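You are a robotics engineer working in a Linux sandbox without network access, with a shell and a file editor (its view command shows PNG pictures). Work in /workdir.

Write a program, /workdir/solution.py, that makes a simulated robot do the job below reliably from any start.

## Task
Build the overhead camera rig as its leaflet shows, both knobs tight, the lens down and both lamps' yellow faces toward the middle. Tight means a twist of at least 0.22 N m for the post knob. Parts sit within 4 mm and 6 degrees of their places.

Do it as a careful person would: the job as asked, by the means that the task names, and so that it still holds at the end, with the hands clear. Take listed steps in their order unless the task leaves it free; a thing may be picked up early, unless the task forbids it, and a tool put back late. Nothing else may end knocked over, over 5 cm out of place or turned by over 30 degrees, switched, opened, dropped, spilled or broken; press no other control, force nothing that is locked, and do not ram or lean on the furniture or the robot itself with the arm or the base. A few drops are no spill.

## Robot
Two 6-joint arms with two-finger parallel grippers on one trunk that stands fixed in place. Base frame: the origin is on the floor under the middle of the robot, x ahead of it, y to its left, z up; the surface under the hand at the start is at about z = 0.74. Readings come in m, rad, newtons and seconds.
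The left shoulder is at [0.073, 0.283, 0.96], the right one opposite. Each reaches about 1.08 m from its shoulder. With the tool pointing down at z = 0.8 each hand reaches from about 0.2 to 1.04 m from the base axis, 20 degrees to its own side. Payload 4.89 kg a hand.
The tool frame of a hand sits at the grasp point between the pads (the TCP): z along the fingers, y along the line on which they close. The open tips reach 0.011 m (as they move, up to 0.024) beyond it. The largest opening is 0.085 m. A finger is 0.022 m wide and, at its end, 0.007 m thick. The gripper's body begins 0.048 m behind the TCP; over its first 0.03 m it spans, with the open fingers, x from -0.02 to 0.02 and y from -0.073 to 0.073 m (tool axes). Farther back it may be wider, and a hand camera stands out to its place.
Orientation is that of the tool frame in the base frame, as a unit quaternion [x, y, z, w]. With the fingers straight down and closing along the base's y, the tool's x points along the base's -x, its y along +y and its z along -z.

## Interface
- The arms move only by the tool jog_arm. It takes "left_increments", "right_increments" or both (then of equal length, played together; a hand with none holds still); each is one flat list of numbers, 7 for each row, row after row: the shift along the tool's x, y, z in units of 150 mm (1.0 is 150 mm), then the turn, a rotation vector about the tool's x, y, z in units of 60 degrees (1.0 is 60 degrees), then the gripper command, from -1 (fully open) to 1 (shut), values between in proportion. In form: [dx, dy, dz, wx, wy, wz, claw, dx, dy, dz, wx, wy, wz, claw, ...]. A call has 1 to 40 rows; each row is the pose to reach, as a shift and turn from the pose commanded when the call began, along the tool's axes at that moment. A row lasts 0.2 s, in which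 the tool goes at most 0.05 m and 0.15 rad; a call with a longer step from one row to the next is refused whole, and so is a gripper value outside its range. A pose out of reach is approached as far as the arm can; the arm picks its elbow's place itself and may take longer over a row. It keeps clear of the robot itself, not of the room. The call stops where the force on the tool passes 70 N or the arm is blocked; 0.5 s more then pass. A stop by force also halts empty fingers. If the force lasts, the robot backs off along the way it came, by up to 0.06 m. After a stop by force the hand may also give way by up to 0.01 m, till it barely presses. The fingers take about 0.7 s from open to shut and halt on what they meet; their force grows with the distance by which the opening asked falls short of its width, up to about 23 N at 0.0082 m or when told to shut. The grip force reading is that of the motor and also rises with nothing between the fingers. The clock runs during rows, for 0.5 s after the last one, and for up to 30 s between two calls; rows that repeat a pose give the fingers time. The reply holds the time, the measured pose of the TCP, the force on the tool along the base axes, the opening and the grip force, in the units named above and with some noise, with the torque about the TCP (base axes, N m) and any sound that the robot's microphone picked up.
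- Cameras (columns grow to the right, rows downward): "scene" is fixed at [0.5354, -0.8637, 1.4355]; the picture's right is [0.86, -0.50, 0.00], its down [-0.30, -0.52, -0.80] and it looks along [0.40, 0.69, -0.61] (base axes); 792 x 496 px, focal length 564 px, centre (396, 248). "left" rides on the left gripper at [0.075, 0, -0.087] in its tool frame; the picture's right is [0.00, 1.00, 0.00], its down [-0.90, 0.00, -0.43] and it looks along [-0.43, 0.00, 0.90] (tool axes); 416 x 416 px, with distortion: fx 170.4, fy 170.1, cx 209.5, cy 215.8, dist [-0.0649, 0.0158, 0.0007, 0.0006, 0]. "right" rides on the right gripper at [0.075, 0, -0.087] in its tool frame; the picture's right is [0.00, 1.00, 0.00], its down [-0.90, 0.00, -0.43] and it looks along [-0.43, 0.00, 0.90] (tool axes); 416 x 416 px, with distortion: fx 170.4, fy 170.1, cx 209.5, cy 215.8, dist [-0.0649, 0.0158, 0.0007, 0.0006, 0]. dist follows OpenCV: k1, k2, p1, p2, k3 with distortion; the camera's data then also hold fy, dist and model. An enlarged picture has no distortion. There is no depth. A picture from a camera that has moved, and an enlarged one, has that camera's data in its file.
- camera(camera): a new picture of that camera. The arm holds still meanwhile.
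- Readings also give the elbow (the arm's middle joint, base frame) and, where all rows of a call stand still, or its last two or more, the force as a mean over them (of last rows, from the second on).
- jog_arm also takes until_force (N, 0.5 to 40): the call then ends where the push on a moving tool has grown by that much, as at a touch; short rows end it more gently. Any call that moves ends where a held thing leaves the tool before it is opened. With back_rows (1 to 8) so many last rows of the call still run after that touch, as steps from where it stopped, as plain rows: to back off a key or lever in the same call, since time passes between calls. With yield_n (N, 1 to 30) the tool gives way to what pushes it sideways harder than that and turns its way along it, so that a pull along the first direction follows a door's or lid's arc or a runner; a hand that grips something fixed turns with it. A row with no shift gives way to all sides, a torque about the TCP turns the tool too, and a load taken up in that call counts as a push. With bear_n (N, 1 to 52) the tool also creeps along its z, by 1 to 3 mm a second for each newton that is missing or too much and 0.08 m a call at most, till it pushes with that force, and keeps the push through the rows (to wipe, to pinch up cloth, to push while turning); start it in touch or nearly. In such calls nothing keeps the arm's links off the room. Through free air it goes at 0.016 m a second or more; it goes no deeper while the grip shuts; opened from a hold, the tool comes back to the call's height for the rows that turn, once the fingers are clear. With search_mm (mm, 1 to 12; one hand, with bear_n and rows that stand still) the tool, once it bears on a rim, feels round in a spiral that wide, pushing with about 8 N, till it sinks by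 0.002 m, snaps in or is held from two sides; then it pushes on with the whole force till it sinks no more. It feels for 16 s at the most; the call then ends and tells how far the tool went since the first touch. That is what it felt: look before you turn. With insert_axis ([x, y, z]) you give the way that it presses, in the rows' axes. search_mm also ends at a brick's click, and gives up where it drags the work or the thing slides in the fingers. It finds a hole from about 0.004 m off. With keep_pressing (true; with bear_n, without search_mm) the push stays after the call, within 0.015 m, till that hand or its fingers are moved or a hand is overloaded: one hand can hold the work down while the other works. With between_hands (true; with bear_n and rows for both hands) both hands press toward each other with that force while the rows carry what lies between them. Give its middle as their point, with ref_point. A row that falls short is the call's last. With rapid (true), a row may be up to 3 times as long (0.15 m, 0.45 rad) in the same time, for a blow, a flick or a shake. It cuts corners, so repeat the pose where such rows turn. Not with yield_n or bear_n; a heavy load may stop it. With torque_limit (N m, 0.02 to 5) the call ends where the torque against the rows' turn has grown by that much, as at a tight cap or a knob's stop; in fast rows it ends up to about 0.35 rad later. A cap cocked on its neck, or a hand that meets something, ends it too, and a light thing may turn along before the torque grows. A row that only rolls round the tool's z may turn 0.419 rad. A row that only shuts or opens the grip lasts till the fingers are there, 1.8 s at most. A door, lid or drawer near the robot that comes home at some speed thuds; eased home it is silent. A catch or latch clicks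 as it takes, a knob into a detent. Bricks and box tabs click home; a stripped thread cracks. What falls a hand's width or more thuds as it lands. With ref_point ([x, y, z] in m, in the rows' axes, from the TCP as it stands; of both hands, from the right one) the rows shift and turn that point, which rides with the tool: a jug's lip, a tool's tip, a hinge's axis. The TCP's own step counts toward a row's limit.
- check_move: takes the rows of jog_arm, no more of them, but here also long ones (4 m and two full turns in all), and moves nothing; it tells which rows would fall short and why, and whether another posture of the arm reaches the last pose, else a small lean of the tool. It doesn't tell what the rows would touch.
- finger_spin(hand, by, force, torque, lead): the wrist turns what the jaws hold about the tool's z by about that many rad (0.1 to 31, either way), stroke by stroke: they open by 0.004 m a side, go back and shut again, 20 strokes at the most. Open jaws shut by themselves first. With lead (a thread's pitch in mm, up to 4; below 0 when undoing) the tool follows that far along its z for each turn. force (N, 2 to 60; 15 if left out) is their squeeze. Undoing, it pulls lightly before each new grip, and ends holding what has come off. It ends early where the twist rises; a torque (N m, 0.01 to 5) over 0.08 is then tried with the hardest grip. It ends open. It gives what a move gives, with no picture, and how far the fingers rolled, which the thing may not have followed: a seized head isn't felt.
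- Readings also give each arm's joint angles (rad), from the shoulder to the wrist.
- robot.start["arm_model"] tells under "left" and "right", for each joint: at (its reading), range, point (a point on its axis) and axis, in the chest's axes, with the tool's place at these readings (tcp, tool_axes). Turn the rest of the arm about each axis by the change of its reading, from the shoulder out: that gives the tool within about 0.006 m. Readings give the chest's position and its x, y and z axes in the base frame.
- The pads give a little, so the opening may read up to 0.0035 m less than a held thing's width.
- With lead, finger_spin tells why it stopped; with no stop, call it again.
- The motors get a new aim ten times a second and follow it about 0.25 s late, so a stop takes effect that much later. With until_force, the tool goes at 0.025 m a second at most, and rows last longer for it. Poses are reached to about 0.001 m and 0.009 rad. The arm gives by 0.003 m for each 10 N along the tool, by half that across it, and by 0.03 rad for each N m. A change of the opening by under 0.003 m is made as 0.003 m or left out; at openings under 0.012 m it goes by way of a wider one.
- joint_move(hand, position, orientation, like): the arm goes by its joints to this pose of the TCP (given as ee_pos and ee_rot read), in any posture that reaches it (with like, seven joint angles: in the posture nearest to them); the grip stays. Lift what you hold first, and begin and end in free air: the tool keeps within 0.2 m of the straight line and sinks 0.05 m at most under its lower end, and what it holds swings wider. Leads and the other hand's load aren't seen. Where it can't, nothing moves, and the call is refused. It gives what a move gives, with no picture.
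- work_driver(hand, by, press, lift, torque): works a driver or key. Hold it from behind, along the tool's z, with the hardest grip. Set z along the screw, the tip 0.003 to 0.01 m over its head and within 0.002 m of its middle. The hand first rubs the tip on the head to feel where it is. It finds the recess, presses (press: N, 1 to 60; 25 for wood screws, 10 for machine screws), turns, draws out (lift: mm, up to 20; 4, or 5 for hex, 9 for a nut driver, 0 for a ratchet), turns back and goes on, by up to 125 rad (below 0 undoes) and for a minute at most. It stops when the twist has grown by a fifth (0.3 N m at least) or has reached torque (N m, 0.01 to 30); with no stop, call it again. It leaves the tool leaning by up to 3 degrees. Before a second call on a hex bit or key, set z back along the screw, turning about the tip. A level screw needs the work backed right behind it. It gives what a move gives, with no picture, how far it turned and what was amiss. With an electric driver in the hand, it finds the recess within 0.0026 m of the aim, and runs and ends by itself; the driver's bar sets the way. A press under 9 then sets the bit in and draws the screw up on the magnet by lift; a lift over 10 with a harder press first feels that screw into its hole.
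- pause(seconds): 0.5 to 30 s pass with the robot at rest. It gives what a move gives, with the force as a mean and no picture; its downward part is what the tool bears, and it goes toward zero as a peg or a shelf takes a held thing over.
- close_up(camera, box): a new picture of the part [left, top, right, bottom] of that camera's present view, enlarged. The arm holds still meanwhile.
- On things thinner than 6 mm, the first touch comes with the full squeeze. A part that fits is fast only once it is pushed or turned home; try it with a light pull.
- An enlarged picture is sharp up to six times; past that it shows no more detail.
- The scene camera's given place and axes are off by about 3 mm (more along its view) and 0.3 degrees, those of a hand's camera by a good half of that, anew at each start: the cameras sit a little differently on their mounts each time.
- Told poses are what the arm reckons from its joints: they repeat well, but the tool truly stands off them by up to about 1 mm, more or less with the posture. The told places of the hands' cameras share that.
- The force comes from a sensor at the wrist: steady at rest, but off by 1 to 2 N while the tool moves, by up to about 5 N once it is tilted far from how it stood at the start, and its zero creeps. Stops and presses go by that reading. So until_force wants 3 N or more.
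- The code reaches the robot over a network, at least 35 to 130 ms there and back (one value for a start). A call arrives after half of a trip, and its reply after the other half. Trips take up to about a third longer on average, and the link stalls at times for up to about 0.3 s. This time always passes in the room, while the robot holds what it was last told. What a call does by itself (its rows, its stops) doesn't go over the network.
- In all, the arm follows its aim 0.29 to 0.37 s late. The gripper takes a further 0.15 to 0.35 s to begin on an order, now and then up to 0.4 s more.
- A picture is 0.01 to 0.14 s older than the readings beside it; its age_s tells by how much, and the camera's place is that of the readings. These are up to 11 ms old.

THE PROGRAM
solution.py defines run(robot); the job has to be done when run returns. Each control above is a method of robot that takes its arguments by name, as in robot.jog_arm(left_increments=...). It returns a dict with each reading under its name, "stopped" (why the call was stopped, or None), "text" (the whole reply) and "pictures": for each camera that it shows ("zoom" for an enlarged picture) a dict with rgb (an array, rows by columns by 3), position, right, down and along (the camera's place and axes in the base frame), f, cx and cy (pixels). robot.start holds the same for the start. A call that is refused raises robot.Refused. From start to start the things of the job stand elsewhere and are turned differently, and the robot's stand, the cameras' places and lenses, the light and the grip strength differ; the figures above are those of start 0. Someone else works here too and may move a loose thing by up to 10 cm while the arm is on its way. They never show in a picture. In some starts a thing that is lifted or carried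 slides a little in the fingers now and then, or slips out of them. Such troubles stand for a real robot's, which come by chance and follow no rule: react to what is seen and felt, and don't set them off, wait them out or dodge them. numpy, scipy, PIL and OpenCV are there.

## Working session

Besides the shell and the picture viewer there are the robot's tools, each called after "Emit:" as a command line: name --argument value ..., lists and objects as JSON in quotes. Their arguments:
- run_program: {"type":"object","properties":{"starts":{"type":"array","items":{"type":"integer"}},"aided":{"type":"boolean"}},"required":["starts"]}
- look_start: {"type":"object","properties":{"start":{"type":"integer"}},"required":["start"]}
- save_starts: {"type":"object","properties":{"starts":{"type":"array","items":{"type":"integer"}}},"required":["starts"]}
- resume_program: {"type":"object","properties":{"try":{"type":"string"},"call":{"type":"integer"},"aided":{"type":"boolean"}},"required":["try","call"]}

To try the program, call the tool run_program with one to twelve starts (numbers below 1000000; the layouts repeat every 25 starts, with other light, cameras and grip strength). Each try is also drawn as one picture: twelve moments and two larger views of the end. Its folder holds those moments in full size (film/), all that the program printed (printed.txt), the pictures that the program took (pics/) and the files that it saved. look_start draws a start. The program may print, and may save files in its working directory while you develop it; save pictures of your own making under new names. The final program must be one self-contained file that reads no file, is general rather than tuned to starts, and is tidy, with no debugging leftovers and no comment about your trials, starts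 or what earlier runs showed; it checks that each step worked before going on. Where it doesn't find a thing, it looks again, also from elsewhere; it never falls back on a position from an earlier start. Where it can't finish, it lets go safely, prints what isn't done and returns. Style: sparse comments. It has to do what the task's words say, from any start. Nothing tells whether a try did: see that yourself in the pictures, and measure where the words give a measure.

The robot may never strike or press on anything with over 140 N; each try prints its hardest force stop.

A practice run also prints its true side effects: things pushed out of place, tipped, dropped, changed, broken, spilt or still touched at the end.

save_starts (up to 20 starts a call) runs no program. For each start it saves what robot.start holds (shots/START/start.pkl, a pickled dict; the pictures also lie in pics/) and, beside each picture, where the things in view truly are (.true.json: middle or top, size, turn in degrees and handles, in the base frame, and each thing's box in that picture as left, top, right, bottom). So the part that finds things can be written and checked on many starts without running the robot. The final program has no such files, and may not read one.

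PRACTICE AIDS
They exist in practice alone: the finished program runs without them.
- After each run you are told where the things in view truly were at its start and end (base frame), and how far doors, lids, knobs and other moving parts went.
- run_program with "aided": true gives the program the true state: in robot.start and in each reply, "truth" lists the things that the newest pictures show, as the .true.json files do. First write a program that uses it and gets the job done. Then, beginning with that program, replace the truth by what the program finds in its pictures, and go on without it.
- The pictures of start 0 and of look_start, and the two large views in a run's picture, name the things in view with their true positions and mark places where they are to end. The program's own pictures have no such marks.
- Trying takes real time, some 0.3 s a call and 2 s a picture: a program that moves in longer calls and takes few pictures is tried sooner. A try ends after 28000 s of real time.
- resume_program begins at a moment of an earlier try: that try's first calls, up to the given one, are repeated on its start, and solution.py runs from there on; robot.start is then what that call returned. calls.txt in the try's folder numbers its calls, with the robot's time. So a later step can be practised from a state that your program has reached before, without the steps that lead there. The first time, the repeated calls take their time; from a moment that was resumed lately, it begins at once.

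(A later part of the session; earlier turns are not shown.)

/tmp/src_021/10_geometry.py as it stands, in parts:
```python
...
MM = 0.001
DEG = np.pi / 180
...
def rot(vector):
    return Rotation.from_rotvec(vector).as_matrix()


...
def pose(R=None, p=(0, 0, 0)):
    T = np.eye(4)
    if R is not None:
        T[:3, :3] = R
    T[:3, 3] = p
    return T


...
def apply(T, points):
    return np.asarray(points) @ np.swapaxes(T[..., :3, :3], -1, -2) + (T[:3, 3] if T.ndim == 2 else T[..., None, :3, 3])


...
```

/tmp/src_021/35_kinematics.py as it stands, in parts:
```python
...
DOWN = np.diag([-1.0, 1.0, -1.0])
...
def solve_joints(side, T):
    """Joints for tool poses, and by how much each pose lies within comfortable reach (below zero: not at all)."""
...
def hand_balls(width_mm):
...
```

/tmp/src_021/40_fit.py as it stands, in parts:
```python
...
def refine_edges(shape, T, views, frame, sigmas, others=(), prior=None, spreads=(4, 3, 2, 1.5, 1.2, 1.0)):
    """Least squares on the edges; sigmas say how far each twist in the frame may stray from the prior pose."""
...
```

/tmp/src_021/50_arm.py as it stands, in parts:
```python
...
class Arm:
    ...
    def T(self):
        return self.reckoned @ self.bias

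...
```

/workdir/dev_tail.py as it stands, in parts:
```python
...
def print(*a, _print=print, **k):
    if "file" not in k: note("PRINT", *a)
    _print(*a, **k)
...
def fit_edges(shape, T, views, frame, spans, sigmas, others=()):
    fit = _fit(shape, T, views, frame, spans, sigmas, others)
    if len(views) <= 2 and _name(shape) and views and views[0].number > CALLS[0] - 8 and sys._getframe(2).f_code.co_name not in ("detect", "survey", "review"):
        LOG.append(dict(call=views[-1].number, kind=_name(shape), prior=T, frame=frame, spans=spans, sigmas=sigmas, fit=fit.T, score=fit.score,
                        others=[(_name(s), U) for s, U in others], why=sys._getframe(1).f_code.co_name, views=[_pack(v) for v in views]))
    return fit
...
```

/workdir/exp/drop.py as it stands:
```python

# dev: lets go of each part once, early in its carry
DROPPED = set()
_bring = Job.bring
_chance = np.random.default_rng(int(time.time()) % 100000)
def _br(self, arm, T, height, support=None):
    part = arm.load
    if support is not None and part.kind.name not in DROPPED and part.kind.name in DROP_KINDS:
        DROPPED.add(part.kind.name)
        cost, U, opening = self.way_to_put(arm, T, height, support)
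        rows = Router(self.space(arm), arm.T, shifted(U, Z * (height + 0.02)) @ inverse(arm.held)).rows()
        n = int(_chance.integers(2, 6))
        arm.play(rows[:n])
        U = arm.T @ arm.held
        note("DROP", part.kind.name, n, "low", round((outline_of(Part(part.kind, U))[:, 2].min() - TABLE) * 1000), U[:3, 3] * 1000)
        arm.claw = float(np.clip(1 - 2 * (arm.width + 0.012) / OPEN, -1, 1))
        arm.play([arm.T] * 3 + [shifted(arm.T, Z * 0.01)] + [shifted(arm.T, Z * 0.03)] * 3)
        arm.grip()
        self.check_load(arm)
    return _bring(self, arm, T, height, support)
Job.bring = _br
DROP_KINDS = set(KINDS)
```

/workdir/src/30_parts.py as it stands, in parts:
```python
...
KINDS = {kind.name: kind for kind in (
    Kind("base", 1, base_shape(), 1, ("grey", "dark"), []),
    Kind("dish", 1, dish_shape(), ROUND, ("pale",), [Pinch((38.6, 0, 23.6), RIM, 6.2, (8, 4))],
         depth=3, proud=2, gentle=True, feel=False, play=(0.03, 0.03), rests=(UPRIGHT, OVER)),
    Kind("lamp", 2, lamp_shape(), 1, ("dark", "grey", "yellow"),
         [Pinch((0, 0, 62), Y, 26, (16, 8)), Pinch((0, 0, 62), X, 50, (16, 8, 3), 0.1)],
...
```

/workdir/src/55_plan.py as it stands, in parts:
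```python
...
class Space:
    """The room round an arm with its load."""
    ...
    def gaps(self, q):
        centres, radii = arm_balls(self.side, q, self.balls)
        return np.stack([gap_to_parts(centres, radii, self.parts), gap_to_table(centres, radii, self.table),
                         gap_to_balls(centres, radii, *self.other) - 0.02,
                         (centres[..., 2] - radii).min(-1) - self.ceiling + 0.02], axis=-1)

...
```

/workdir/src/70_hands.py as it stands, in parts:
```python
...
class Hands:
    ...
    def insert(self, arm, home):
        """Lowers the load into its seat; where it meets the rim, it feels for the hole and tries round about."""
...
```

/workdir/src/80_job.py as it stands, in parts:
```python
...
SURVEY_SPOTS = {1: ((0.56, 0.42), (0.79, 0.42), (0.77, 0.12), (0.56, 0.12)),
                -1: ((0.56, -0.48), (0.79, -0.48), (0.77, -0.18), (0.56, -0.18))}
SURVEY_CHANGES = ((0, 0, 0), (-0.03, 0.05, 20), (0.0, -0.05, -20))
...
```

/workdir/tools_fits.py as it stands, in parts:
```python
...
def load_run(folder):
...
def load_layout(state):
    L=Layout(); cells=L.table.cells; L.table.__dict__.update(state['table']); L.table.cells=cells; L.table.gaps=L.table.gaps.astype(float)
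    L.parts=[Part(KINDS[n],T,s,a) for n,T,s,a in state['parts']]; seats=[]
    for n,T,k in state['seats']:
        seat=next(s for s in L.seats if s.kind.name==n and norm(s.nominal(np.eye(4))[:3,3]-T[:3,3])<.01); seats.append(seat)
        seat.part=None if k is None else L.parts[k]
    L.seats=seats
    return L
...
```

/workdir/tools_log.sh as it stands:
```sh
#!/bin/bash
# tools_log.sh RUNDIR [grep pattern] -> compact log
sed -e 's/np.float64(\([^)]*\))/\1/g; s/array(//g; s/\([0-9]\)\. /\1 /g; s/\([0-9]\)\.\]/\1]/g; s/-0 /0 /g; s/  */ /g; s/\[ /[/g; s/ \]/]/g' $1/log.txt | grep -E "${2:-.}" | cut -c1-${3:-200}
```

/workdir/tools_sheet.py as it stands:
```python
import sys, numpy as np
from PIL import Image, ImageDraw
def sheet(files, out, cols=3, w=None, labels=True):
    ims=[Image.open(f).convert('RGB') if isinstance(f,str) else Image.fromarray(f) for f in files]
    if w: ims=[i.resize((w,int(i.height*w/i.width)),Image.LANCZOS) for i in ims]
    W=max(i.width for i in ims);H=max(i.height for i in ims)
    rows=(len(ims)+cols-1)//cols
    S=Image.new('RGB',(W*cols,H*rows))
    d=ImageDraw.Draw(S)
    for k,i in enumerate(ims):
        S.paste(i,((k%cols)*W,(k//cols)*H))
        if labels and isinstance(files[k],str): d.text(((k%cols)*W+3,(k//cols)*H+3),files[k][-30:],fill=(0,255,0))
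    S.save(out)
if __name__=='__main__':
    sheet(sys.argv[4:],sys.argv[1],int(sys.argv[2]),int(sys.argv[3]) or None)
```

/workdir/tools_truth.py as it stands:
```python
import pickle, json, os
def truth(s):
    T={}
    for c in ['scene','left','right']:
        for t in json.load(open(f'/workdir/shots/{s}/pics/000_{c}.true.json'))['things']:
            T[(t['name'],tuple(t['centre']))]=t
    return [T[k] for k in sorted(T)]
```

Emit:
run_program --starts '[0,1,2,3,4,5,6,7,8,10]' --aided true

```text
start 0: the program ran to its end; ended at 2927 s after 1654 calls; force stops 0; side effects: none; picture: runs/025_start0/film.png
truly, at the start (base frame, m): rig base middle [0.876, -0.072, 0.76], turned -85.0 degrees; prop dish middle [1.042, -0.393, 0.756], turned 117.0 degrees; cross bar middle [0.734, -0.086, 0.754], turned -91.0 degrees; square post middle [0.822, 0.334, 0.75], turned -91.0 degrees; camera cradle middle [0.806, -0.387, 0.75], turned -137.0 degrees; pocket camera middle [0.671, -0.353, 0.766], turned -86.0 degrees; diffuser hood middle [0.778, 0.182, 0.756], turned -72.0 degrees; microphone middle [0.662, -0.257, 0.773], turned 29.0 degrees; video lamp middle [0.666, 0.125, 0.781], turned 129.0 degrees; microphone windscreen middle [0.851, -0.515, 0.761], turned -100.0 degrees; diffuser hood middle [0.666, 0.022, 0.756], turned -81.0 degrees; square post middle [0.76, 0.268, 0.75], turned -78.0 degrees; video lamp middle [0.773, 0.418, 0.781], turned -16.0 degrees; post knob middle [1.044, -0.184, 0.75], turned -145.0 degrees; post knob middle [1.08, -0.495, 0.75], turned 119.0 degrees; chili relish pot middle [0.677, 0.51, 0.758], turned -90.0 degrees
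truly, at the end (base frame, m): rig base middle [0.831, -0.043, 0.76], turned -84.0 degrees; prop dish middle [0.852, -0.04, 0.768], turned 167.0 degrees; cross bar middle [0.851, -0.042, 0.936], turned -84.0 degrees; square post middle [0.836, 0.108, 0.848], turned -86.0 degrees; camera cradle middle [0.851, -0.042, 0.942], turned -84.0 degrees; pocket camera middle [0.725, -0.326, 0.768], turned -81.0 degrees; diffuser hood middle [0.785, 0.058, 0.82], turned 5.0 degrees; microphone middle [0.662, -0.257, 0.773], turned 29.0 degrees; video lamp middle [0.806, -0.151, 0.793], turned -174.0 degrees; microphone windscreen middle [0.851, -0.515, 0.761], turned -100.0 degrees; diffuser hood middle [0.805, -0.15, 0.82], turned -174.0 degrees; square post middle [0.865, -0.19, 0.848], turned -87.0 degrees; video lamp middle [0.785, 0.058, 0.793], turned 5.0 degrees; post knob middle [0.836, 0.108, 0.942], turned 104.0 degrees; post knob middle [0.865, -0.19, 0.942], turned 174.0 degrees; artichoke fritter middle [0.677, 0.61, 0.758], turned -114.0 degrees
Trouble: the dish has left the fingers
Trouble: the lamp has left the fingers
Trouble: the hood has left the fingers
Trouble: the post has left the fingers
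Trouble: the bar has left the fingers
Trouble: the knob has left the fingers
Trouble: the cradle has left the fingers
Trouble: the camera has left the fingers
Trouble: the fingers did not get the camera
Trouble: the fingers did not get the camera
Trouble: the fingers did not get the camera
Trouble: the fingers did not get the camera
Trouble: the fingers did not get the camera
Not done: camera, microphone, windscreen

start 1: the program ran to its end; ended at 966 s after 559 calls; force stops 0; side effects: rg lamp0 on the floor; picture: runs/025_start1/film.png
truly, at the start (base frame, m): rig base middle [0.862, -0.082, 0.76], turned -88.0 degrees; prop dish middle [1.064, -0.208, 0.756], turned 28.0 degrees; cross bar middle [0.677, -0.067, 0.754], turned -81.0 degrees; square post middle [0.74, 0.336, 0.75], turned -89.0 degrees; camera cradle middle [0.864, -0.378, 0.75], turned 40.0 degrees; pocket camera middle [0.68, -0.329, 0.766], turned 123.0 degrees; diffuser hood middle [0.673, 0.408, 0.756], turned 70.0 degrees; microphone middle [0.739, -0.51, 0.773], turned -148.0 degrees; video lamp middle [0.672, 0.239, 0.781], turned -118.0 degrees; microphone windscreen middle [0.712, -0.426, 0.761], turned 52.0 degrees; diffuser hood middle [0.871, 0.146, 0.756], turned -144.0 degrees; square post middle [0.831, 0.246, 0.75], turned -91.0 degrees; video lamp middle [0.927, 0.388, 0.781], turned -121.0 degrees; post knob middle [1.075, -0.318, 0.75], turned 174.0 degrees; post knob middle [1.085, -0.4, 0.75], turned -178.0 degrees; chili relish pot middle [0.677, 0.51, 0.758], turned -90.0 degrees
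truly, at the end (base frame, m): rig base middle [0.832, -0.088, 0.76], turned -84.0 degrees; prop dish middle [0.852, -0.086, 0.768], turned 69.0 degrees; cross bar middle [0.677, -0.067, 0.754], turned -81.0 degrees; square post middle [0.74, 0.336, 0.75], turned -89.0 degrees; camera cradle middle [0.864, -0.378, 0.75], turned 40.0 degrees; pocket camera middle [0.68, -0.329, 0.766], turned 123.0 degrees; diffuser hood middle [0.673, 0.408, 0.756], turned 70.0 degrees; microphone middle [0.739, -0.51, 0.773], turned -148.0 degrees; video lamp middle [0.614, -0.072, 0.025], turned -107.0 degrees; microphone windscreen middle [0.712, -0.426, 0.761], turned 52.0 degrees; diffuser hood middle [0.871, 0.146, 0.756], turned -144.0 degrees; square post middle [0.831, 0.246, 0.75], turned -91.0 degrees; video lamp middle [0.927, 0.388, 0.781], turned -121.0 degrees; post knob middle [0.794, -0.322, 0.75], turned -143.0 degrees; post knob middle [0.854, -0.521, 0.75], turned -145.0 degrees; artichoke fritter middle [0.677, 0.61, 0.758], turned -114.0 degrees
Trouble: the dish has left the fingers
Trouble: the lamp has left the fingers
Trouble: not found: lamp
Trouble: not found: lamp
Trouble: not found: lamp
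Trouble: not found: lamp
Trouble: not found: lamp
Not done: lamp, lamp, hood, hood, post, post, bar, knob, knob, cradle, camera, microphone, windscreen

start 2: the program ran to its end; ended at 2659 s after 1493 calls; force stops 0; side effects: none; picture: runs/025_start2/film.png
truly, at the start (base frame, m): rig base middle [0.879, -0.161, 0.76], turned -83.0 degrees; prop dish middle [1.092, -0.409, 0.756], turned -77.0 degrees; cross bar middle [0.703, -0.081, 0.754], turned -91.0 degrees; square post middle [0.795, 0.219, 0.75], turned -88.0 degrees; camera cradle middle [0.761, -0.437, 0.75], turned -86.0 degrees; pocket camera middle [0.907, -0.428, 0.766], turned 102.0 degrees; diffuser hood middle [0.944, 0.195, 0.756], turned 174.0 degrees; microphone middle [0.743, -0.328, 0.773], turned 75.0 degrees; video lamp middle [0.928, 0.066, 0.781], turned 104.0 degrees; microphone windscreen middle [0.686, -0.433, 0.761], turned 5.0 degrees; diffuser hood middle [0.786, 0.291, 0.756], turned -91.0 degrees; square post middle [0.793, 0.175, 0.75], turned -90.0 degrees; video lamp middle [0.801, 0.121, 0.781], turned -149.0 degrees; post knob middle [1.079, -0.317, 0.75], turned 93.0 degrees; post knob middle [0.894, -0.536, 0.75], turned -29.0 degrees; chili relish pot middle [0.677, 0.41, 0.758], turned -90.0 degrees
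truly, at the end (base frame, m): rig base middle [0.801, -0.113, 0.76], turned -84.0 degrees; prop dish middle [0.821, -0.111, 0.768], turned 1.0 degrees; cross bar middle [0.821, -0.111, 0.936], turned -84.0 degrees; square post middle [0.804, 0.039, 0.848], turned -86.0 degrees; camera cradle middle [0.821, -0.111, 0.942], turned 97.0 degrees; pocket camera middle [0.822, -0.111, 0.944], turned -83.0 degrees; diffuser hood middle [0.779, -0.221, 0.82], turned -174.0 degrees; microphone middle [0.832, -0.21, 0.965], turned 82.0 degrees; video lamp middle [0.755, -0.012, 0.793], turned 6.0 degrees; microphone windscreen middle [0.832, -0.21, 0.993], turned 34.0 degrees; diffuser hood middle [0.755, -0.013, 0.82], turned -174.0 degrees; square post middle [0.837, -0.26, 0.848], turned -86.0 degrees; video lamp middle [0.778, -0.221, 0.793], turned -174.0 degrees; post knob middle [0.838, -0.26, 0.942], turned 43.0 degrees; post knob middle [0.804, 0.039, 0.942], turned -40.0 degrees; artichoke fritter middle [0.677, 0.58, 0.758], turned -73.0 degrees
Trouble: the dish has left the fingers
Trouble: the lamp has left the fingers
Trouble: the hood has left the fingers
Trouble: the post has left the fingers
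Trouble: the bar has left the fingers
Trouble: the knob has left the fingers
Trouble: the cradle has left the fingers
Trouble: the camera has left the fingers
Trouble: the microphone has left the fingers
Trouble: the windscreen has left the fingers
The rig is built.

start 3: the program ran to its end; ended at 685 s after 519 calls; force stops 0; side effects: none; picture: runs/025_start3/film.png
truly, at the start (base frame, m): rig base middle [0.888, -0.088, 0.76], turned -88.0 degrees; prop dish middle [0.95, -0.479, 0.756], turned -5.0 degrees; cross bar middle [0.69, -0.113, 0.754], turned -87.0 degrees; square post middle [0.75, 0.34, 0.75], turned -73.0 degrees; camera cradle middle [0.771, -0.352, 0.75], turned -88.0 degrees; pocket camera middle [0.706, -0.482, 0.766], turned -163.0 degrees; diffuser hood middle [0.93, 0.176, 0.756], turned 6.0 degrees; microphone middle [0.675, -0.337, 0.773], turned 77.0 degrees; video lamp middle [0.701, 0.128, 0.781], turned 58.0 degrees; microphone windscreen middle [0.903, -0.313, 0.761], turned 55.0 degrees; diffuser hood middle [0.706, 0.432, 0.756], turned 68.0 degrees; square post middle [0.815, 0.263, 0.75], turned -90.0 degrees; video lamp middle [0.814, 0.189, 0.781], turned 11.0 degrees; post knob middle [1.066, -0.363, 0.75], turned 25.0 degrees; post knob middle [1.012, -0.281, 0.75], turned 12.0 degrees
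truly, at the end (base frame, m): rig base middle [0.843, -0.071, 0.76], turned -84.0 degrees; prop dish middle [0.864, -0.07, 0.768], turned 20.0 degrees; cross bar middle [0.69, -0.113, 0.754], turned -87.0 degrees; square post middle [0.75, 0.34, 0.75], turned -73.0 degrees; camera cradle middle [0.771, -0.352, 0.75], turned -88.0 degrees; pocket camera middle [0.706, -0.482, 0.766], turned -163.0 degrees; diffuser hood middle [0.93, 0.176, 0.756], turned 6.0 degrees; microphone middle [0.675, -0.337, 0.773], turned 77.0 degrees; video lamp middle [0.743, 0.159, 0.765], turned -112.0 degrees; microphone windscreen middle [0.903, -0.313, 0.761], turned 55.0 degrees; diffuser hood middle [0.706, 0.432, 0.756], turned 68.0 degrees; square post middle [0.815, 0.263, 0.75], turned -90.0 degrees; video lamp middle [0.814, 0.189, 0.781], turned 11.0 degrees; post knob middle [0.869, -0.4, 0.75], turned 0.0 degrees; post knob middle [0.823, -0.479, 0.75], turned 0.0 degrees; artichoke fritter middle [0.677, 0.61, 0.758], turned -114.0 degrees
Trouble: the dish has left the fingers
Trouble: the lamp has left the fingers
Trouble: the lamp cannot be taken as it lies
Trouble: the lamp cannot be taken as it lies
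Trouble: the lamp cannot be taken as it lies
Trouble: the lamp cannot be taken as it lies
Trouble: the lamp cannot be taken as it lies
Not done: lamp, lamp, hood, hood, post, post, bar, knob, knob, cradle, camera, microphone, windscreen

start 4: the program ran to its end; ended at 733 s after 466 calls; force stops 0; side effects: none; picture: runs/025_start4/film.png
truly, at the start (base frame, m): rig base middle [0.861, -0.143, 0.76], turned -88.0 degrees; prop dish middle [1.06, -0.554, 0.756], turned 98.0 degrees; cross bar middle [0.723, -0.25, 0.754], turned -90.0 degrees; square post middle [0.888, 0.265, 0.75], turned -56.0 degrees; camera cradle middle [1.046, -0.271, 0.75], turned -43.0 degrees; pocket camera middle [0.931, -0.477, 0.766], turned -20.0 degrees; diffuser hood middle [0.667, 0.088, 0.756], turned -175.0 degrees; microphone middle [0.73, -0.542, 0.773], turned 18.0 degrees; video lamp middle [0.749, 0.269, 0.781], turned -45.0 degrees; microphone windscreen middle [0.639, -0.248, 0.761], turned -178.0 degrees; diffuser hood middle [0.893, 0.128, 0.756], turned 69.0 degrees; square post middle [0.732, 0.161, 0.75], turned -85.0 degrees; video lamp middle [0.666, -0.048, 0.781], turned -88.0 degrees; post knob middle [0.9, -0.387, 0.75], turned 17.0 degrees; post knob middle [0.828, -0.446, 0.75], turned 16.0 degrees; creamy sauce pot middle [0.767, 0.41, 0.758], turned -90.0 degrees
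truly, at the end (base frame, m): rig base middle [0.785, -0.115, 0.76], turned -93.0 degrees; prop dish middle [0.806, -0.116, 0.768], turned 146.0 degrees; cross bar middle [0.78, -0.62, 0.754], turned 0.0 degrees; square post middle [0.888, 0.265, 0.75], turned -56.0 degrees; camera cradle middle [0.72, -0.361, 0.75], turned 0.0 degrees; pocket camera middle [0.931, -0.477, 0.766], turned -20.0 degrees; diffuser hood middle [0.655, 0.024, 0.756], turned 176.0 degrees; microphone middle [0.73, -0.542, 0.773], turned 18.0 degrees; video lamp middle [0.757, -0.008, 0.793], turned -3.0 degrees; microphone windscreen middle [0.639, -0.248, 0.761], turned -178.0 degrees; diffuser hood middle [0.893, 0.128, 0.756], turned 69.0 degrees; square post middle [0.732, 0.161, 0.75], turned -85.0 degrees; video lamp middle [0.744, -0.217, 0.793], turned 177.0 degrees; post knob middle [0.9, -0.387, 0.75], turned 17.0 degrees; post knob middle [0.828, -0.446, 0.75], turned 16.0 degrees; artichoke fritter middle [0.677, 0.58, 0.758], turned -73.0 degrees
Trouble: the base is not where it was
Trouble: the dish has left the fingers
Trouble: the lamp has left the fingers
Trouble: the hood has left the fingers
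Trouble: there is no free way
Trouble: there is no free way
Trouble: there is no free way
Trouble: there is no free way
Trouble: there is no free way
Not done: hood, hood, post, post, bar, knob, knob, cradle, camera, microphone, windscreen

start 5: the program ran to its end; ended at 567 s after 445 calls; force stops 0; side effects: none; picture: runs/025_start5/film.png
truly, at the start (base frame, m): rig base middle [0.845, -0.041, 0.76], turned -94.0 degrees; prop dish middle [0.951, -0.301, 0.756], turned -174.0 degrees; cross bar middle [0.707, -0.075, 0.754], turned -90.0 degrees; square post middle [0.758, 0.368, 0.75], turned -120.0 degrees; camera cradle middle [0.802, -0.436, 0.75], turned 98.0 degrees; pocket camera middle [0.697, -0.345, 0.766], turned 157.0 degrees; diffuser hood middle [0.997, -0.126, 0.756], turned 18.0 degrees; microphone middle [0.919, -0.432, 0.773], turned -92.0 degrees; video lamp middle [0.719, 0.196, 0.781], turned 3.0 degrees; microphone windscreen middle [1.018, -0.432, 0.761], turned 0.0 degrees; diffuser hood middle [0.638, 0.12, 0.756], turned 101.0 degrees; square post middle [0.812, 0.27, 0.75], turned -95.0 degrees; video lamp middle [0.894, 0.186, 0.781], turned 179.0 degrees; post knob middle [0.71, -0.473, 0.75], turned 81.0 degrees; post knob middle [0.814, -0.273, 0.75], turned -120.0 degrees; chili relish pot middle [0.677, 0.51, 0.758], turned -90.0 degrees
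truly, at the end (base frame, m): rig base middle [0.831, -0.039, 0.76], turned -90.0 degrees; prop dish middle [0.912, -0.188, 0.764], turned -153.0 degrees; cross bar middle [0.707, -0.075, 0.754], turned -90.0 degrees; square post middle [0.758, 0.368, 0.75], turned -120.0 degrees; camera cradle middle [0.802, -0.436, 0.75], turned 98.0 degrees; pocket camera middle [0.697, -0.345, 0.766], turned 157.0 degrees; diffuser hood middle [0.997, -0.126, 0.756], turned 18.0 degrees; microphone middle [0.919, -0.432, 0.773], turned -92.0 degrees; video lamp middle [0.719, 0.196, 0.781], turned 3.0 degrees; microphone windscreen middle [1.018, -0.432, 0.761], turned 0.0 degrees; diffuser hood middle [0.638, 0.12, 0.756], turned 101.0 degrees; square post middle [0.812, 0.27, 0.75], turned -95.0 degrees; video lamp middle [0.894, 0.186, 0.781], turned 179.0 degrees; post knob middle [0.71, -0.473, 0.75], turned 81.0 degrees; post knob middle [0.814, -0.273, 0.75], turned -120.0 degrees; artichoke fritter middle [0.677, 0.61, 0.758], turned -114.0 degrees
Trouble: the dish has left the fingers
Trouble: not found: dish
Trouble: not found: dish
Trouble: not found: dish
Trouble: not found: dish
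Trouble: not found: dish
Trouble: not found: dish
Not done: base, dish, lamp, lamp, hood, hood, post, post, bar, knob, knob, cradle, camera, microphone, windscreen

start 6: the program ran to its end; ended at 1144 s after 782 calls; force stops 0; side effects: none; picture: runs/025_start6/film.png
truly, at the start (base frame, m): rig base middle [0.859, -0.135, 0.76], turned -85.0 degrees; prop dish middle [0.91, -0.393, 0.756], turned -157.0 degrees; cross bar middle [0.707, -0.175, 0.754], turned -90.0 degrees; square post middle [0.772, 0.24, 0.75], turned -84.0 degrees; camera cradle middle [0.793, -0.426, 0.75], turned -93.0 degrees; pocket camera middle [0.683, -0.436, 0.766], turned 58.0 degrees; diffuser hood middle [0.936, 0.311, 0.756], turned -86.0 degrees; microphone middle [0.649, -0.178, 0.773], turned -124.0 degrees; video lamp middle [0.709, 0.087, 0.781], turned -97.0 degrees; microphone windscreen middle [0.882, -0.552, 0.761], turned 139.0 degrees; diffuser hood middle [0.925, 0.125, 0.756], turned 135.0 degrees; square post middle [0.778, 0.191, 0.75], turned -89.0 degrees; video lamp middle [0.926, 0.21, 0.781], turned -51.0 degrees; post knob middle [0.646, -0.572, 0.75], turned 10.0 degrees; post knob middle [0.968, -0.595, 0.75], turned -122.0 degrees; chili relish pot middle [0.677, 0.41, 0.758], turned -90.0 degrees
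truly, at the end (base frame, m): rig base middle [0.84, -0.074, 0.76], turned -84.0 degrees; prop dish middle [0.86, -0.071, 0.768], turned -130.0 degrees; cross bar middle [0.707, -0.175, 0.754], turned -90.0 degrees; square post middle [0.763, 0.105, 0.75], turned -76.0 degrees; camera cradle middle [0.793, -0.426, 0.75], turned -93.0 degrees; pocket camera middle [0.683, -0.436, 0.766], turned 58.0 degrees; diffuser hood middle [0.793, 0.027, 0.82], turned 6.0 degrees; microphone middle [0.649, -0.178, 0.773], turned -124.0 degrees; video lamp middle [0.816, -0.181, 0.793], turned -174.0 degrees; microphone windscreen middle [0.882, -0.552, 0.761], turned 139.0 degrees; diffuser hood middle [0.815, -0.182, 0.82], turned -174.0 degrees; square post middle [0.778, 0.192, 0.75], turned -89.0 degrees; video lamp middle [0.793, 0.027, 0.793], turned 6.0 degrees; post knob middle [0.646, -0.572, 0.75], turned 10.0 degrees; post knob middle [0.809, -0.6, 0.75], turned -144.0 degrees; artichoke fritter middle [0.677, 0.58, 0.758], turned -73.0 degrees
Trouble: the dish has left the fingers
Trouble: the lamp has left the fingers
Trouble: the hood has left the fingers
Trouble: the post has left the fingers
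Trouble: the post cannot be taken as it lies
Trouble: the post cannot be taken as it lies
Trouble: the post cannot be taken as it lies
Trouble: the post cannot be taken as it lies
Trouble: the post cannot be taken as it lies
Not done: post, post, bar, knob, knob, cradle, camera, microphone, windscreen

start 7: the program ran to its end; ended at 918 s after 518 calls; force stops 0; side effects: rg lamp0 on the floor; picture: runs/025_start7/film.png
truly, at the start (base frame, m): rig base middle [0.834, -0.083, 0.76], turned -84.0 degrees; prop dish middle [1.005, -0.367, 0.756], turned -73.0 degrees; cross bar middle [0.707, -0.075, 0.754], turned -90.0 degrees; square post middle [0.725, 0.345, 0.75], turned -81.0 degrees; camera cradle middle [1.058, -0.186, 0.75], turned 128.0 degrees; pocket camera middle [0.78, -0.396, 0.766], turned 19.0 degrees; diffuser hood middle [0.859, 0.35, 0.756], turned -102.0 degrees; microphone middle [0.921, -0.348, 0.773], turned 90.0 degrees; video lamp middle [0.64, -0.021, 0.781], turned 167.0 degrees; microphone windscreen middle [0.667, -0.352, 0.761], turned 77.0 degrees; diffuser hood middle [0.779, 0.158, 0.756], turned 1.0 degrees; square post middle [0.909, 0.246, 0.75], turned -72.0 degrees; video lamp middle [0.671, 0.253, 0.781], turned -137.0 degrees; post knob middle [0.884, -0.408, 0.75], turned 159.0 degrees; post knob middle [0.82, -0.49, 0.75], turned 23.0 degrees; chili relish pot middle [0.677, 0.51, 0.758], turned -90.0 degrees
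truly, at the end (base frame, m): rig base middle [0.834, -0.083, 0.76], turned -84.0 degrees; prop dish middle [0.854, -0.079, 0.768], turned -23.0 degrees; cross bar middle [0.707, -0.075, 0.754], turned -90.0 degrees; square post middle [0.725, 0.345, 0.75], turned -81.0 degrees; camera cradle middle [0.676, -0.518, 0.75], turned 180.0 degrees; pocket camera middle [0.78, -0.396, 0.766], turned 19.0 degrees; diffuser hood middle [0.859, 0.35, 0.756], turned -102.0 degrees; microphone middle [0.921, -0.348, 0.773], turned 90.0 degrees; video lamp middle [0.266, -0.028, 0.041], turned -17.0 degrees; microphone windscreen middle [0.667, -0.352, 0.761], turned 77.0 degrees; diffuser hood middle [0.779, 0.158, 0.756], turned 1.0 degrees; square post middle [0.841, 0.24, 0.75], turned 60.0 degrees; video lamp middle [0.671, 0.253, 0.781], turned -137.0 degrees; post knob middle [0.884, -0.408, 0.75], turned 159.0 degrees; post knob middle [0.82, -0.49, 0.75], turned 23.0 degrees; artichoke fritter middle [0.677, 0.61, 0.758], turned -114.0 degrees
Trouble: the dish has left the fingers
Trouble: the lamp has left the fingers
Trouble: not found: lamp
Trouble: not found: lamp
Trouble: not found: lamp
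Trouble: not found: lamp
Trouble: not found: lamp
Not done: lamp, lamp, hood, hood, post, post, bar, knob, knob, cradle, camera, microphone, windscreen

start 8: the program ran to its end; ended at 755 s after 642 calls; force stops 0; side effects: none; picture: runs/025_start8/film.png
truly, at the start (base frame, m): rig base middle [0.861, -0.026, 0.76], turned -95.0 degrees; prop dish middle [1.076, -0.112, 0.756], turned 25.0 degrees; cross bar middle [0.707, -0.109, 0.754], turned -89.0 degrees; square post middle [0.791, 0.326, 0.75], turned -95.0 degrees; camera cradle middle [0.862, -0.3, 0.75], turned -117.0 degrees; pocket camera middle [0.631, -0.201, 0.766], turned 93.0 degrees; diffuser hood middle [0.944, 0.264, 0.756], turned 58.0 degrees; microphone middle [0.701, -0.389, 0.773], turned 24.0 degrees; video lamp middle [0.711, 0.154, 0.781], turned 37.0 degrees; microphone windscreen middle [0.914, -0.42, 0.761], turned 178.0 degrees; diffuser hood middle [0.8, 0.392, 0.756], turned 12.0 degrees; square post middle [0.803, 0.232, 0.75], turned -87.0 degrees; video lamp middle [0.644, 0.256, 0.781], turned -144.0 degrees; post knob middle [0.803, -0.418, 0.75], turned 85.0 degrees; post knob middle [1.034, -0.231, 0.75], turned -97.0 degrees; chili relish pot middle [0.677, 0.51, 0.758], turned -90.0 degrees
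truly, at the end (base frame, m): rig base middle [0.832, -0.039, 0.76], turned -90.0 degrees; prop dish middle [0.912, -0.002, 0.765], turned 43.0 degrees; cross bar middle [0.707, -0.109, 0.754], turned -89.0 degrees; square post middle [0.791, 0.326, 0.75], turned -95.0 degrees; camera cradle middle [0.862, -0.3, 0.75], turned -117.0 degrees; pocket camera middle [0.631, -0.201, 0.766], turned 93.0 degrees; diffuser hood middle [0.944, 0.264, 0.756], turned 58.0 degrees; microphone middle [0.701, -0.389, 0.773], turned 24.0 degrees; video lamp middle [0.711, 0.154, 0.781], turned 37.0 degrees; microphone windscreen middle [0.914, -0.42, 0.761], turned 178.0 degrees; diffuser hood middle [0.8, 0.392, 0.756], turned 12.0 degrees; square post middle [0.803, 0.232, 0.75], turned -87.0 degrees; video lamp middle [0.644, 0.256, 0.781], turned -144.0 degrees; post knob middle [0.803, -0.418, 0.75], turned 85.0 degrees; post knob middle [0.909, -0.51, 0.75], turned -143.0 degrees; artichoke fritter middle [0.677, 0.61, 0.758], turned -114.0 degrees
Trouble: the knob is not where it was
Trouble: the dish has left the fingers
Trouble: not found: dish
Trouble: not found: dish
Trouble: not found: dish
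Trouble: not found: dish
Trouble: not found: dish
Trouble: the dish cannot be taken as it lies
Trouble: the dish cannot be taken as it lies
Trouble: the dish cannot be taken as it lies
Trouble: the dish cannot be taken as it lies
Not done: dish, lamp, lamp, hood, hood, post, post, bar, knob, knob, cradle, camera, microphone, windscreen

start 10: the program ran to its end; ended at 2136 s after 1359 calls; force stops 0; side effects: none; picture: runs/025_start10/film.png
truly, at the start (base frame, m): rig base middle [0.858, -0.068, 0.76], turned -91.0 degrees; prop dish middle [0.806, -0.315, 0.756], turned -171.0 degrees; cross bar middle [0.715, -0.043, 0.754], turned -90.0 degrees; square post middle [0.719, 0.36, 0.75], turned -100.0 degrees; camera cradle middle [1.032, -0.143, 0.75], turned -36.0 degrees; pocket camera middle [0.671, -0.341, 0.766], turned -49.0 degrees; diffuser hood middle [0.88, 0.299, 0.756], turned 86.0 degrees; microphone middle [1.014, -0.37, 0.773], turned -95.0 degrees; video lamp middle [0.922, 0.176, 0.781], turned -27.0 degrees; microphone windscreen middle [0.953, -0.496, 0.761], turned 130.0 degrees; diffuser hood middle [0.739, 0.187, 0.756], turned 160.0 degrees; square post middle [0.746, 0.28, 0.75], turned -83.0 degrees; video lamp middle [0.646, -0.104, 0.781], turned 82.0 degrees; post knob middle [0.924, -0.339, 0.75], turned 14.0 degrees; post knob middle [0.732, -0.463, 0.75], turned -113.0 degrees; chili relish pot middle [0.677, 0.51, 0.758], turned -90.0 degrees
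truly, at the end (base frame, m): rig base middle [0.83, -0.053, 0.76], turned -90.0 degrees; prop dish middle [0.851, -0.052, 0.768], turned -128.0 degrees; cross bar middle [0.85, -0.053, 0.936], turned -90.0 degrees; square post middle [0.85, 0.097, 0.848], turned -90.0 degrees; camera cradle middle [0.855, -0.46, 0.75], turned -120.0 degrees; pocket camera middle [0.671, -0.341, 0.766], turned -49.0 degrees; diffuser hood middle [0.796, 0.053, 0.82], turned 1.0 degrees; microphone middle [1.014, -0.37, 0.773], turned -95.0 degrees; video lamp middle [0.795, 0.052, 0.793], turned 1.0 degrees; microphone windscreen middle [0.953, -0.496, 0.761], turned 130.0 degrees; diffuser hood middle [0.796, -0.159, 0.82], turned -180.0 degrees; square post middle [0.851, -0.203, 0.848], turned -90.0 degrees; video lamp middle [0.795, -0.158, 0.793], turned -180.0 degrees; post knob middle [0.924, -0.339, 0.75], turned 14.0 degrees; post knob middle [0.709, -0.06, 0.754], turned -101.0 degrees; artichoke fritter middle [0.677, 0.61, 0.758], turned -114.0 degrees
Trouble: the cradle has left the fingers
Trouble: the dish has left the fingers
Trouble: the lamp has left the fingers
Trouble: the hood has left the fingers
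Trouble: the post has left the fingers
Trouble: the bar has left the fingers
Trouble: the knob has left the fingers
Trouble: the fingers did not get the knob
Trouble: the knob is not where it was
Trouble: the knob does not show in the fingers
Trouble: the knob is not where it was
Trouble: the knob is not where it was
Not done: knob, knob, cradle, camera, microphone, windscreen
```

```bash
cd /workdir; for s in 0 1 2 3 4 5 6 7 8 10; do echo "== $s"; ./tools_log.sh runs/025_start$s 'DROP|\] found \[|rough' 200 | awk '/DROP/{if(l)print l; l=$0; n=0; next} n<2{n++; $1=""; l=l $0} END{print l}' | sed -E "s/[][(),']//g; s/([0-9][0-9])\.[0-9]+ /\1 /g; s/\.( |$)/ /g; s/ +/ /g; s/DROP //; s/rough [a-z]+ ([0-9.]+) .* found/| \1 ->/" | cut -c1-120; done
```

```text
== 0
190 dish 3 low 88 1032 -312 828 | 0.73 -> dish 0.65 1017 -322 755 -0 0 1
296 lamp 5 low 63 644 84 802 | 0.68 -> lamp 0.55 647 86 780 -0 -0 1
452 hood 5 low 141 675 26 880 | 0.54 -> hood 0.67 675 26 756 0 -0 1
606 post 4 low 102 706 301 849 | 0.55 -> post 0.58 779 281 749 -1 -0 0
845 bar 2 low 73 691 -176 812 | 0.47 -> bar 0.72 691 -176 753 0 0 1 microphone 0.61 662 -257 773 0 0 1
1000 knob 5 low 170 694 -38 909 | 0.51 -> knob 0.6 709 184 750 0 0 1
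1163 cradle 3 low 110 823 -350 856 | 0.63 -> cradle 0.58 821 -354 749 0 -0 1
1278 camera 2 low 92 667 -351 831 | 0.26 -> camera 0.41 733 -333 767 -0 1 0
== 1
162 dish 4 low 152 1048 -268 892 | 0.62 -> dish 0.68 1031 -249 757 0 0 1
271 lamp 3 low 56 695 154 795 rough found 
== 2
155 dish 5 low 85 1044 -254 825 | 0.64 -> dish 0.68 1036 -272 756 0 -0 1
264 lamp 4 low 152 795 71 892 | 0.61 -> lamp 0.51 796 71 781 -0 0 1
416 hood 2 low 61 933 157 801 | 0.63 -> hood 0.7 923 158 756 0 0 1
590 post 2 low 62 621 203 811 | 0.51 -> post 0.61 692 150 750 -1 0 0
745 bar 2 low 79 643 -109 818 | 0.56 -> bar 0.62 643 -107 753 -0 0 1
889 knob 2 low 81 677 -182 821 | 0.54 -> knob 0.59 678 -181 749 0 0 1
1051 cradle 5 low 180 768 -438 919 | 0.59 -> cradle 0.6 767 -438 749 0 0 1
1162 camera 4 low 54 910 -427 794 | 0.89 -> camera 0.87 908 -427 765 -0 0 1
1274 microphone 4 low 122 651 -332 862 | 0.56 -> microphone 0.57 651 -332 772 0 0 1
1391 windscreen 3 low 91 761 -431 830 | 0.57 -> windscreen 0.64 760 -431 760 0 -0 1
== 3
158 dish 2 low 58 954 -431 798 | 0.73 -> dish 0.7 948 -437 754 0 0 1
274 lamp 2 low 51 722 110 791 | 0.67 -> lamp 0.72 742 158 765 -1 -0 0
== 4
 | 0.65 -> base 0.63 785 -114 760 0 0 1
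182 dish 2 low 72 1053 -519 812 | 0.72 -> dish 0.72 1033 -522 757 0 -0 1
289 lamp 2 low 37 674 -61 777 | 0.61 -> lamp 0.69 680 -92 780 -0 0 1
438 hood 5 low 185 655 24 925.2
== 5
108 dish 5 low 104 901 -169 843 | 0.29 -> 
== 6
131 dish 4 low 141 952 -329 881 | 0.75 -> dish 0.7 946 -342 755 0 0 1
241 lamp 3 low 38 714 57 778 | 0.51 -> lamp 0.68 715 58 781 -0 0 1
390 hood 3 low 94 914 60 834 | 0.59 -> hood 0.53 940 66 757 -0 -0 1
538 post 4 low 111 678 186 862 | 0.57 -> post 0.57 764 104 750 -1 -0 0
== 7
123 dish 4 low 67 1011 -374 807 | 0.73 -> dish 0.67 1009 -379 755 -0 0 1
231 lamp 3 low 77 603 -80 817 rough found 
== 8
 | 0.61 -> knob 0.6 910 -510 750 0 -0 1
185 dish 5 low 151 972 -116 892 rough found 
== 10
 | 0.62 -> cradle 0.61 1033 -140 748 -0 0 1
226 dish 4 low 109 879 -282 849 | 0.75 -> dish 0.72 875 -300 756 0 0 1
377 lamp 3 low 67 658 -174 806 | 0.63 -> lamp 0.65 658 -172 780 0 -0 1
534 hood 3 low 115 740 187 855 | 0.76 -> hood 0.75 740 188 756 -0 -0 1
697 post 3 low 59 648 335 807 | 0.8 -> post 0.78 749 389 750 -1 -0 0
861 bar 2 low 82 672 -45 822 | 0.88 -> bar 0.72 669 -45 753 0 -0 1
1007 knob 4 low 131 640 -159 871 | 0.58 -> knob 0.61 693 -123 750 0 -0 -1
```

```bash
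cd /workdir; ./tools_log.sh runs/025_start0 . 150 | awk -F'[][]' '$2>1278 && $2<1420' | grep -v "base seen"; echo; ./tools_log.sh runs/025_start4 . 150 | awk -F'[][]' '$2>430' | head -8; echo;  ./tools_log.sh runs/025_start10 . 150 | awk -F'[][]' '$2>1007' | grep -v "base seen" | head -42; cat tools_map.py | head -5
```

```text
[1279] TEXT ['heard: thud']
[1281] PRINT Trouble: the camera has left the fingers
[1330] rough [('camera', 0.26, [733.7, -332.6, 767.5]), [-0., 1., -0]))]
[1350] found [('camera', 0.41, [733.6, -333.8, 767.6]), [-0., 1., 0]))]
[1350] STAGE camera 2.7457
[1356] loose camera [0.36, 0.04] [-1.2 1 0.1 0 0 1.2]
[1358] last 0.74 385
[1363] grip right 0.0561 0.052 [-0.6 -0.2 0 0.4 -2.1 6.3]
[1363] PRINT Trouble: the fingers did not get the camera
[1412] STAGE camera 2.7447
[1418] loose camera [0.32, 0.04] [-2.2 2.1 -0.1 0 0 -55.3]

[431] last 0.89 223
[435] grip right 0.0337 0.0336 [-0.1 -0.7 0.1 1.7 -1.1 1.3]
[437] load SUNK [0.66, 0.83, 0.83] [0.2 -0.1 0.4 1.7 -7.1 1.1] 0.0337
[438] DROP hood 5 low 185 [655.9 24.4 925.2]
[439] TEXT ['heard: thud']
[441] PRINT Trouble: the hood has left the fingers
[457] PRINT Trouble: there is no free way
[459] PRINT Trouble: there is no free way

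[1008] TEXT ['heard: thud']
[1010] PRINT Trouble: the knob has left the fingers
[1058] rough [('knob', 0.58, [693.9, -123 , 749.7]), [0., 0., -1]))]
[1066] found [('knob', 0.61, [693.7, -123.6, 750.5]), [0., -0., -1]))]
[1066] STAGE knob 6.704
[1072] loose knob [0.54] [-0.9 -0.1 -0.2 0 0 -1.1]
[1074] last 0.62 191
[1078] grip right 0.0 0.0384 [0.5 0.1 -0.2 -1.2 -2.2 -1.5]
[1078] PRINT Trouble: the fingers did not get the knob
[1127] STAGE knob 6.7035
[1133] loose knob [0.08] [-3.2 -7.6 -0.7 0 0 -576.6]
[1133] PRINT Trouble: the knob is not where it was
[1179] rough [('knob', 0.67, [689.1, -137.6, 749.5]), [0., 0., -1]))]
[1187] found [('knob', 0.64, [689., -138., 750]), [0., 0., -1]))]
[1187] STAGE knob 6.7223
[1193] loose knob [0.55] [-1.4 -0.6 -0.3 0 0 -0.9]
[1195] last 0.57 190
[1199] grip right 0.0364 0.0384 [0.7 -0.3 0.3 0.6 -2.5 1.5]
[1201] load [0.66, 0.72, 0.72] [0 0 0 0.3 -0.1 3.8] 0.0364
[1203] load [0.68, 0.75, 0.77] [0 0 0 -0.7 -0.1 -3.5] 0.0364
[1207] wide 0.02 129 True [-30.9 0.2 18.8 1.7 557.1 -14.8]
[1207] load SLID [0.0, 0.0, 0.0] [0.2 0 -0.4 0 3.8 14.2] 0.0364
[1207] PRINT Trouble: the knob does not show in the fingers
[1209] load [0.68, 0.74, 0.74] [0 0 0 -0.6 0 -2.8] 0.0364
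[1211] load [0.67, 0.73, 0.75] [0 0 0 -0.9 -0.1 -2.9] 0.0364
[1215] wide 0.05 159 True [-33.9 -0.1 9.4 -5.5 411.5 8.9]
[1215] load SLID [0.0, 0.0, 0.05] [-33.9 -0.1 9.4 -5.5 411.5 8.9] 0.0364
[1215] aside failed the knob does not show in the fingers
[1268] rough [('knob', 0.38, [708 , -59.5, 754.5]), [0.9, 0 , 0.5]))]
[1284] found [('knob', 0.28, [708.1, -60.2, 752.9]), [0.9, 0 , 0.5]))]
[1284] STAGE knob 1.1523
[1290] loose knob [0.13, 0.11] [-0.3 0.4 2 0 0 -24.4]
[1290] PRINT Trouble: the knob is not where it was
[1336] rough [('knob', 0.38, [707.8, -59.3, 754.7]), [0.9, 0 , 0.5]))]
[1352] found [('knob', 0.26, [708.2, -60.2, 753.4]), [0.9, 0 , 0.5]))]
[1352] STAGE knob 1.1613
[1358] loose knob [0.13, 0.11] [0 0.2 0.5 0 0 -8.7]
[1358] PRINT Trouble: the knob is not where it was
[1359] PRINT Not done: knob, knob, cradle, camera, microphone, windscreen
[1359] cpu 282.5017 rss 317
import numpy as np, cv2, sys
from tools_truth import truth
from tools_sheet import sheet
ims=[]
for s in range(12):
```

```bash
cd /workdir; python3 tools_fits.py runs/025 /tmp/a.png 0:1356 10:1290 10:1203o 10:1207o 10:1072o && python3 - <<'E'
import sys; sys.path.insert(0,'/workdir')
from tools_fits import *
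E
```

```text
(no output)
```

View /tmp/a.png

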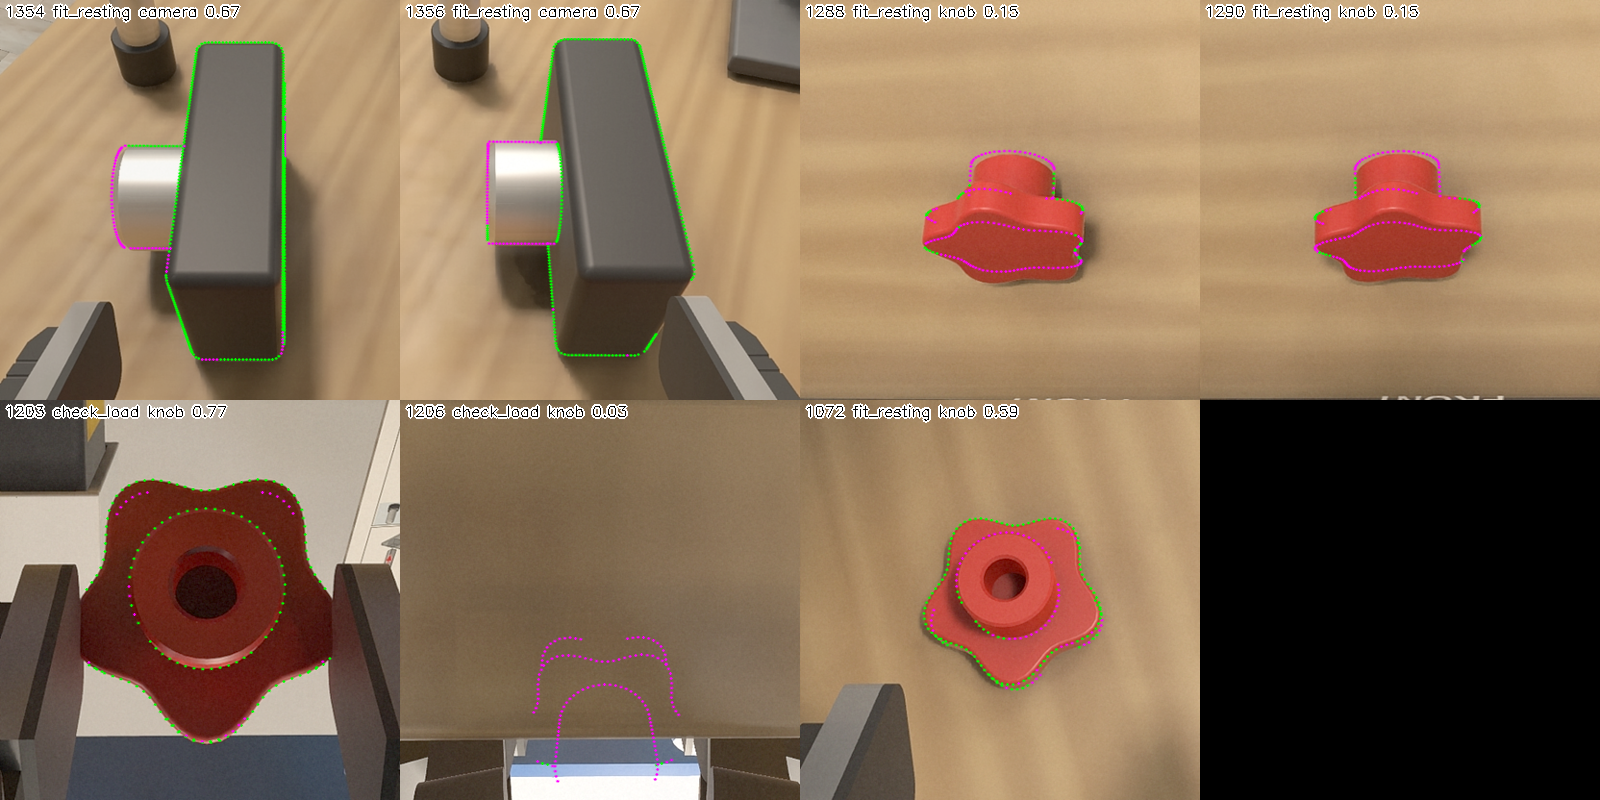

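```bash
cd /workdir; sed -n '441,460p' runs/025_start4/calls.txt | cut -c1-150; cat > /tmp/t2.py <<'E'
import sys; sys.path.insert(0,'/workdir')
from tools_fits import *
np.set_printoptions(precision=3,suppress=True,linewidth=200)
D=load_run('runs/025_start10')
for e in D['fits']:
    if e['call'] in (1290,1358) and e['score']>0.14:
        vs=[D['view'][n] for n in e['views']]; k=KINDS['knob']; T=e['fit']
        fr=pose(T[:3,:3],apply(T,k.middle))
        f=fit_edges(k.shape,T,vs,fr,[3*MM,0,3*MM,0,0.3,0],[5*MM]*3+[.3]*3)
        f=refine_edges(k.shape,f.T,vs,fr,[5*MM]*3+[.3]*3)
        print(e['call'],f.score,f.T[2,:3],np.arccos(f.T[2,2])/DEG,apply(f.T,k.shape.corners)[:,2].min())
D=load_run('runs/025_start4')
print(sorted(D['states'])[-8:]); 
for n in sorted(D['views'])[-6:]: print(n,D['views'][n]['camera'],D['views'][n]['tool'][:3,3])
E
python3 /tmp/t2.py
```

```text
441 674.5 s jog_arm
442 675.7 s jog_arm
443 676.7 s jog_arm
444 679.8 s jog_arm
445 684.4 s jog_arm
446 685.9 s jog_arm
447 686.9 s jog_arm
448 689.2 s jog_arm
449 689.2 s close_up
450 689.3 s close_up
451 689.3 s close_up
452 689.4 s close_up
453 697.1 s jog_arm
454 697.1 s close_up
455 697.2 s close_up
456 697.2 s close_up
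457 697.3 s close_up
458 702.1 s jog_arm
459 703.1 s jog_arm
460 708.1 s jog_arm
1290 0.5689881419663683 [0.803 0.061 0.593] 53.65164429827581 0.7382804389966573
1358 0.5464281471387069 [0.802 0.062 0.595] 53.50987600593033 0.7376257173765427
[351, 383, 418, 444, 457, 459, 461, 463]
418 left [ 0.767 -0.036  0.924]
423 right [ 0.783 -0.247  0.883]
425 right [ 0.786 -0.192  0.884]
427 right [0.708 0.062 0.848]
429 right [0.705 0.119 0.849]
437 right [0.668 0.088 0.803]
```

```bash
cd /workdir; cat > /tmp/t3.py <<'E'
import sys; sys.path.insert(0,'/workdir')
from tools_fits import *
np.set_printoptions(precision=3,suppress=True,linewidth=200)
D=load_run('runs/025_start4'); S=D['states'][457]; L=load_layout(S)
class A:
    def __init__(s,side,T): s.side=side; s.T=T; s.load=None; s.balls=hand_balls(85); s.joints=solve_joints(side,T)[0]
mount=S['arms'][1][0]
for ch in SURVEY_CHANGES:
  dx,dy,turn=ch; R=rot(turn*DEG*Z)@rot(-15*DEG*Y)@DOWN
  Ts=[pose(R,np.array([x+dx,y+dy,1.15])-R@mount[:3,3]) for x,y in SURVEY_SPOTS[1]]
  a=A(1,Ts[1]); sp=Space(a,L.table,L.parts,A(-1,pose(DOWN,(0.44,-0.6,1.06))))
  for T in Ts: q,spare=solve_joints(1,T); print(ch,T[:3,3],spare,sp.gaps(q[None]))
print(L.table.front,L.table.back,(L.table.gaps<0).sum(), L.table.cells[L.table.gaps<0].max(0))
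E
python3 /tmp/t3.py
```

```text
(0, 0, 0) [0.656 0.42  1.085] 0.2138694100034836 [[0.06  0.022 0.626 0.257]]
(0, 0, 0) [0.886 0.42  1.085] 0.06956341892568985 [[0.06  0.01  0.72  0.257]]
(0, 0, 0) [0.866 0.12  1.085] 0.03471573831769581 [[0.06  0.092 0.616 0.257]]
(0, 0, 0) [0.656 0.12  1.085] 0.20286170822818161 [[0.06  0.071 0.553 0.257]]
(-0.03, 0.05, 20) [0.62  0.503 1.085] 0.22474941375979585 [[0.06  0.03  0.617 0.257]]
(-0.03, 0.05, 20) [0.85  0.503 1.085] 0.09617112348234635 [[0.06  0.005 0.721 0.257]]
(-0.03, 0.05, 20) [0.83  0.203 1.085] 0.08072984472106515 [[0.06  0.072 0.639 0.257]]
(-0.03, 0.05, 20) [0.62  0.203 1.085] 0.19976750940051705 [[0.06  0.059 0.577 0.257]]
(0.0, -0.05, -20) [0.65  0.337 1.085] 0.20258580035939688 [[0.06  0.051 0.622 0.257]]
(0.0, -0.05, -20) [0.88  0.337 1.085] 0.06867165821253174 [[ 0.06  -0.006  0.702  0.257]]
(0.0, -0.05, -20) [0.86  0.037 1.085] 0.013608441216382161 [[0.06  0.109 0.569 0.257]]
(0.0, -0.05, -20) [0.65  0.037 1.085] 0.17683266307095813 [[0.06  0.085 0.495 0.257]]
0.5900000000000001 1.2941500000000004 39159 [1.29  0.67  1.075]
```

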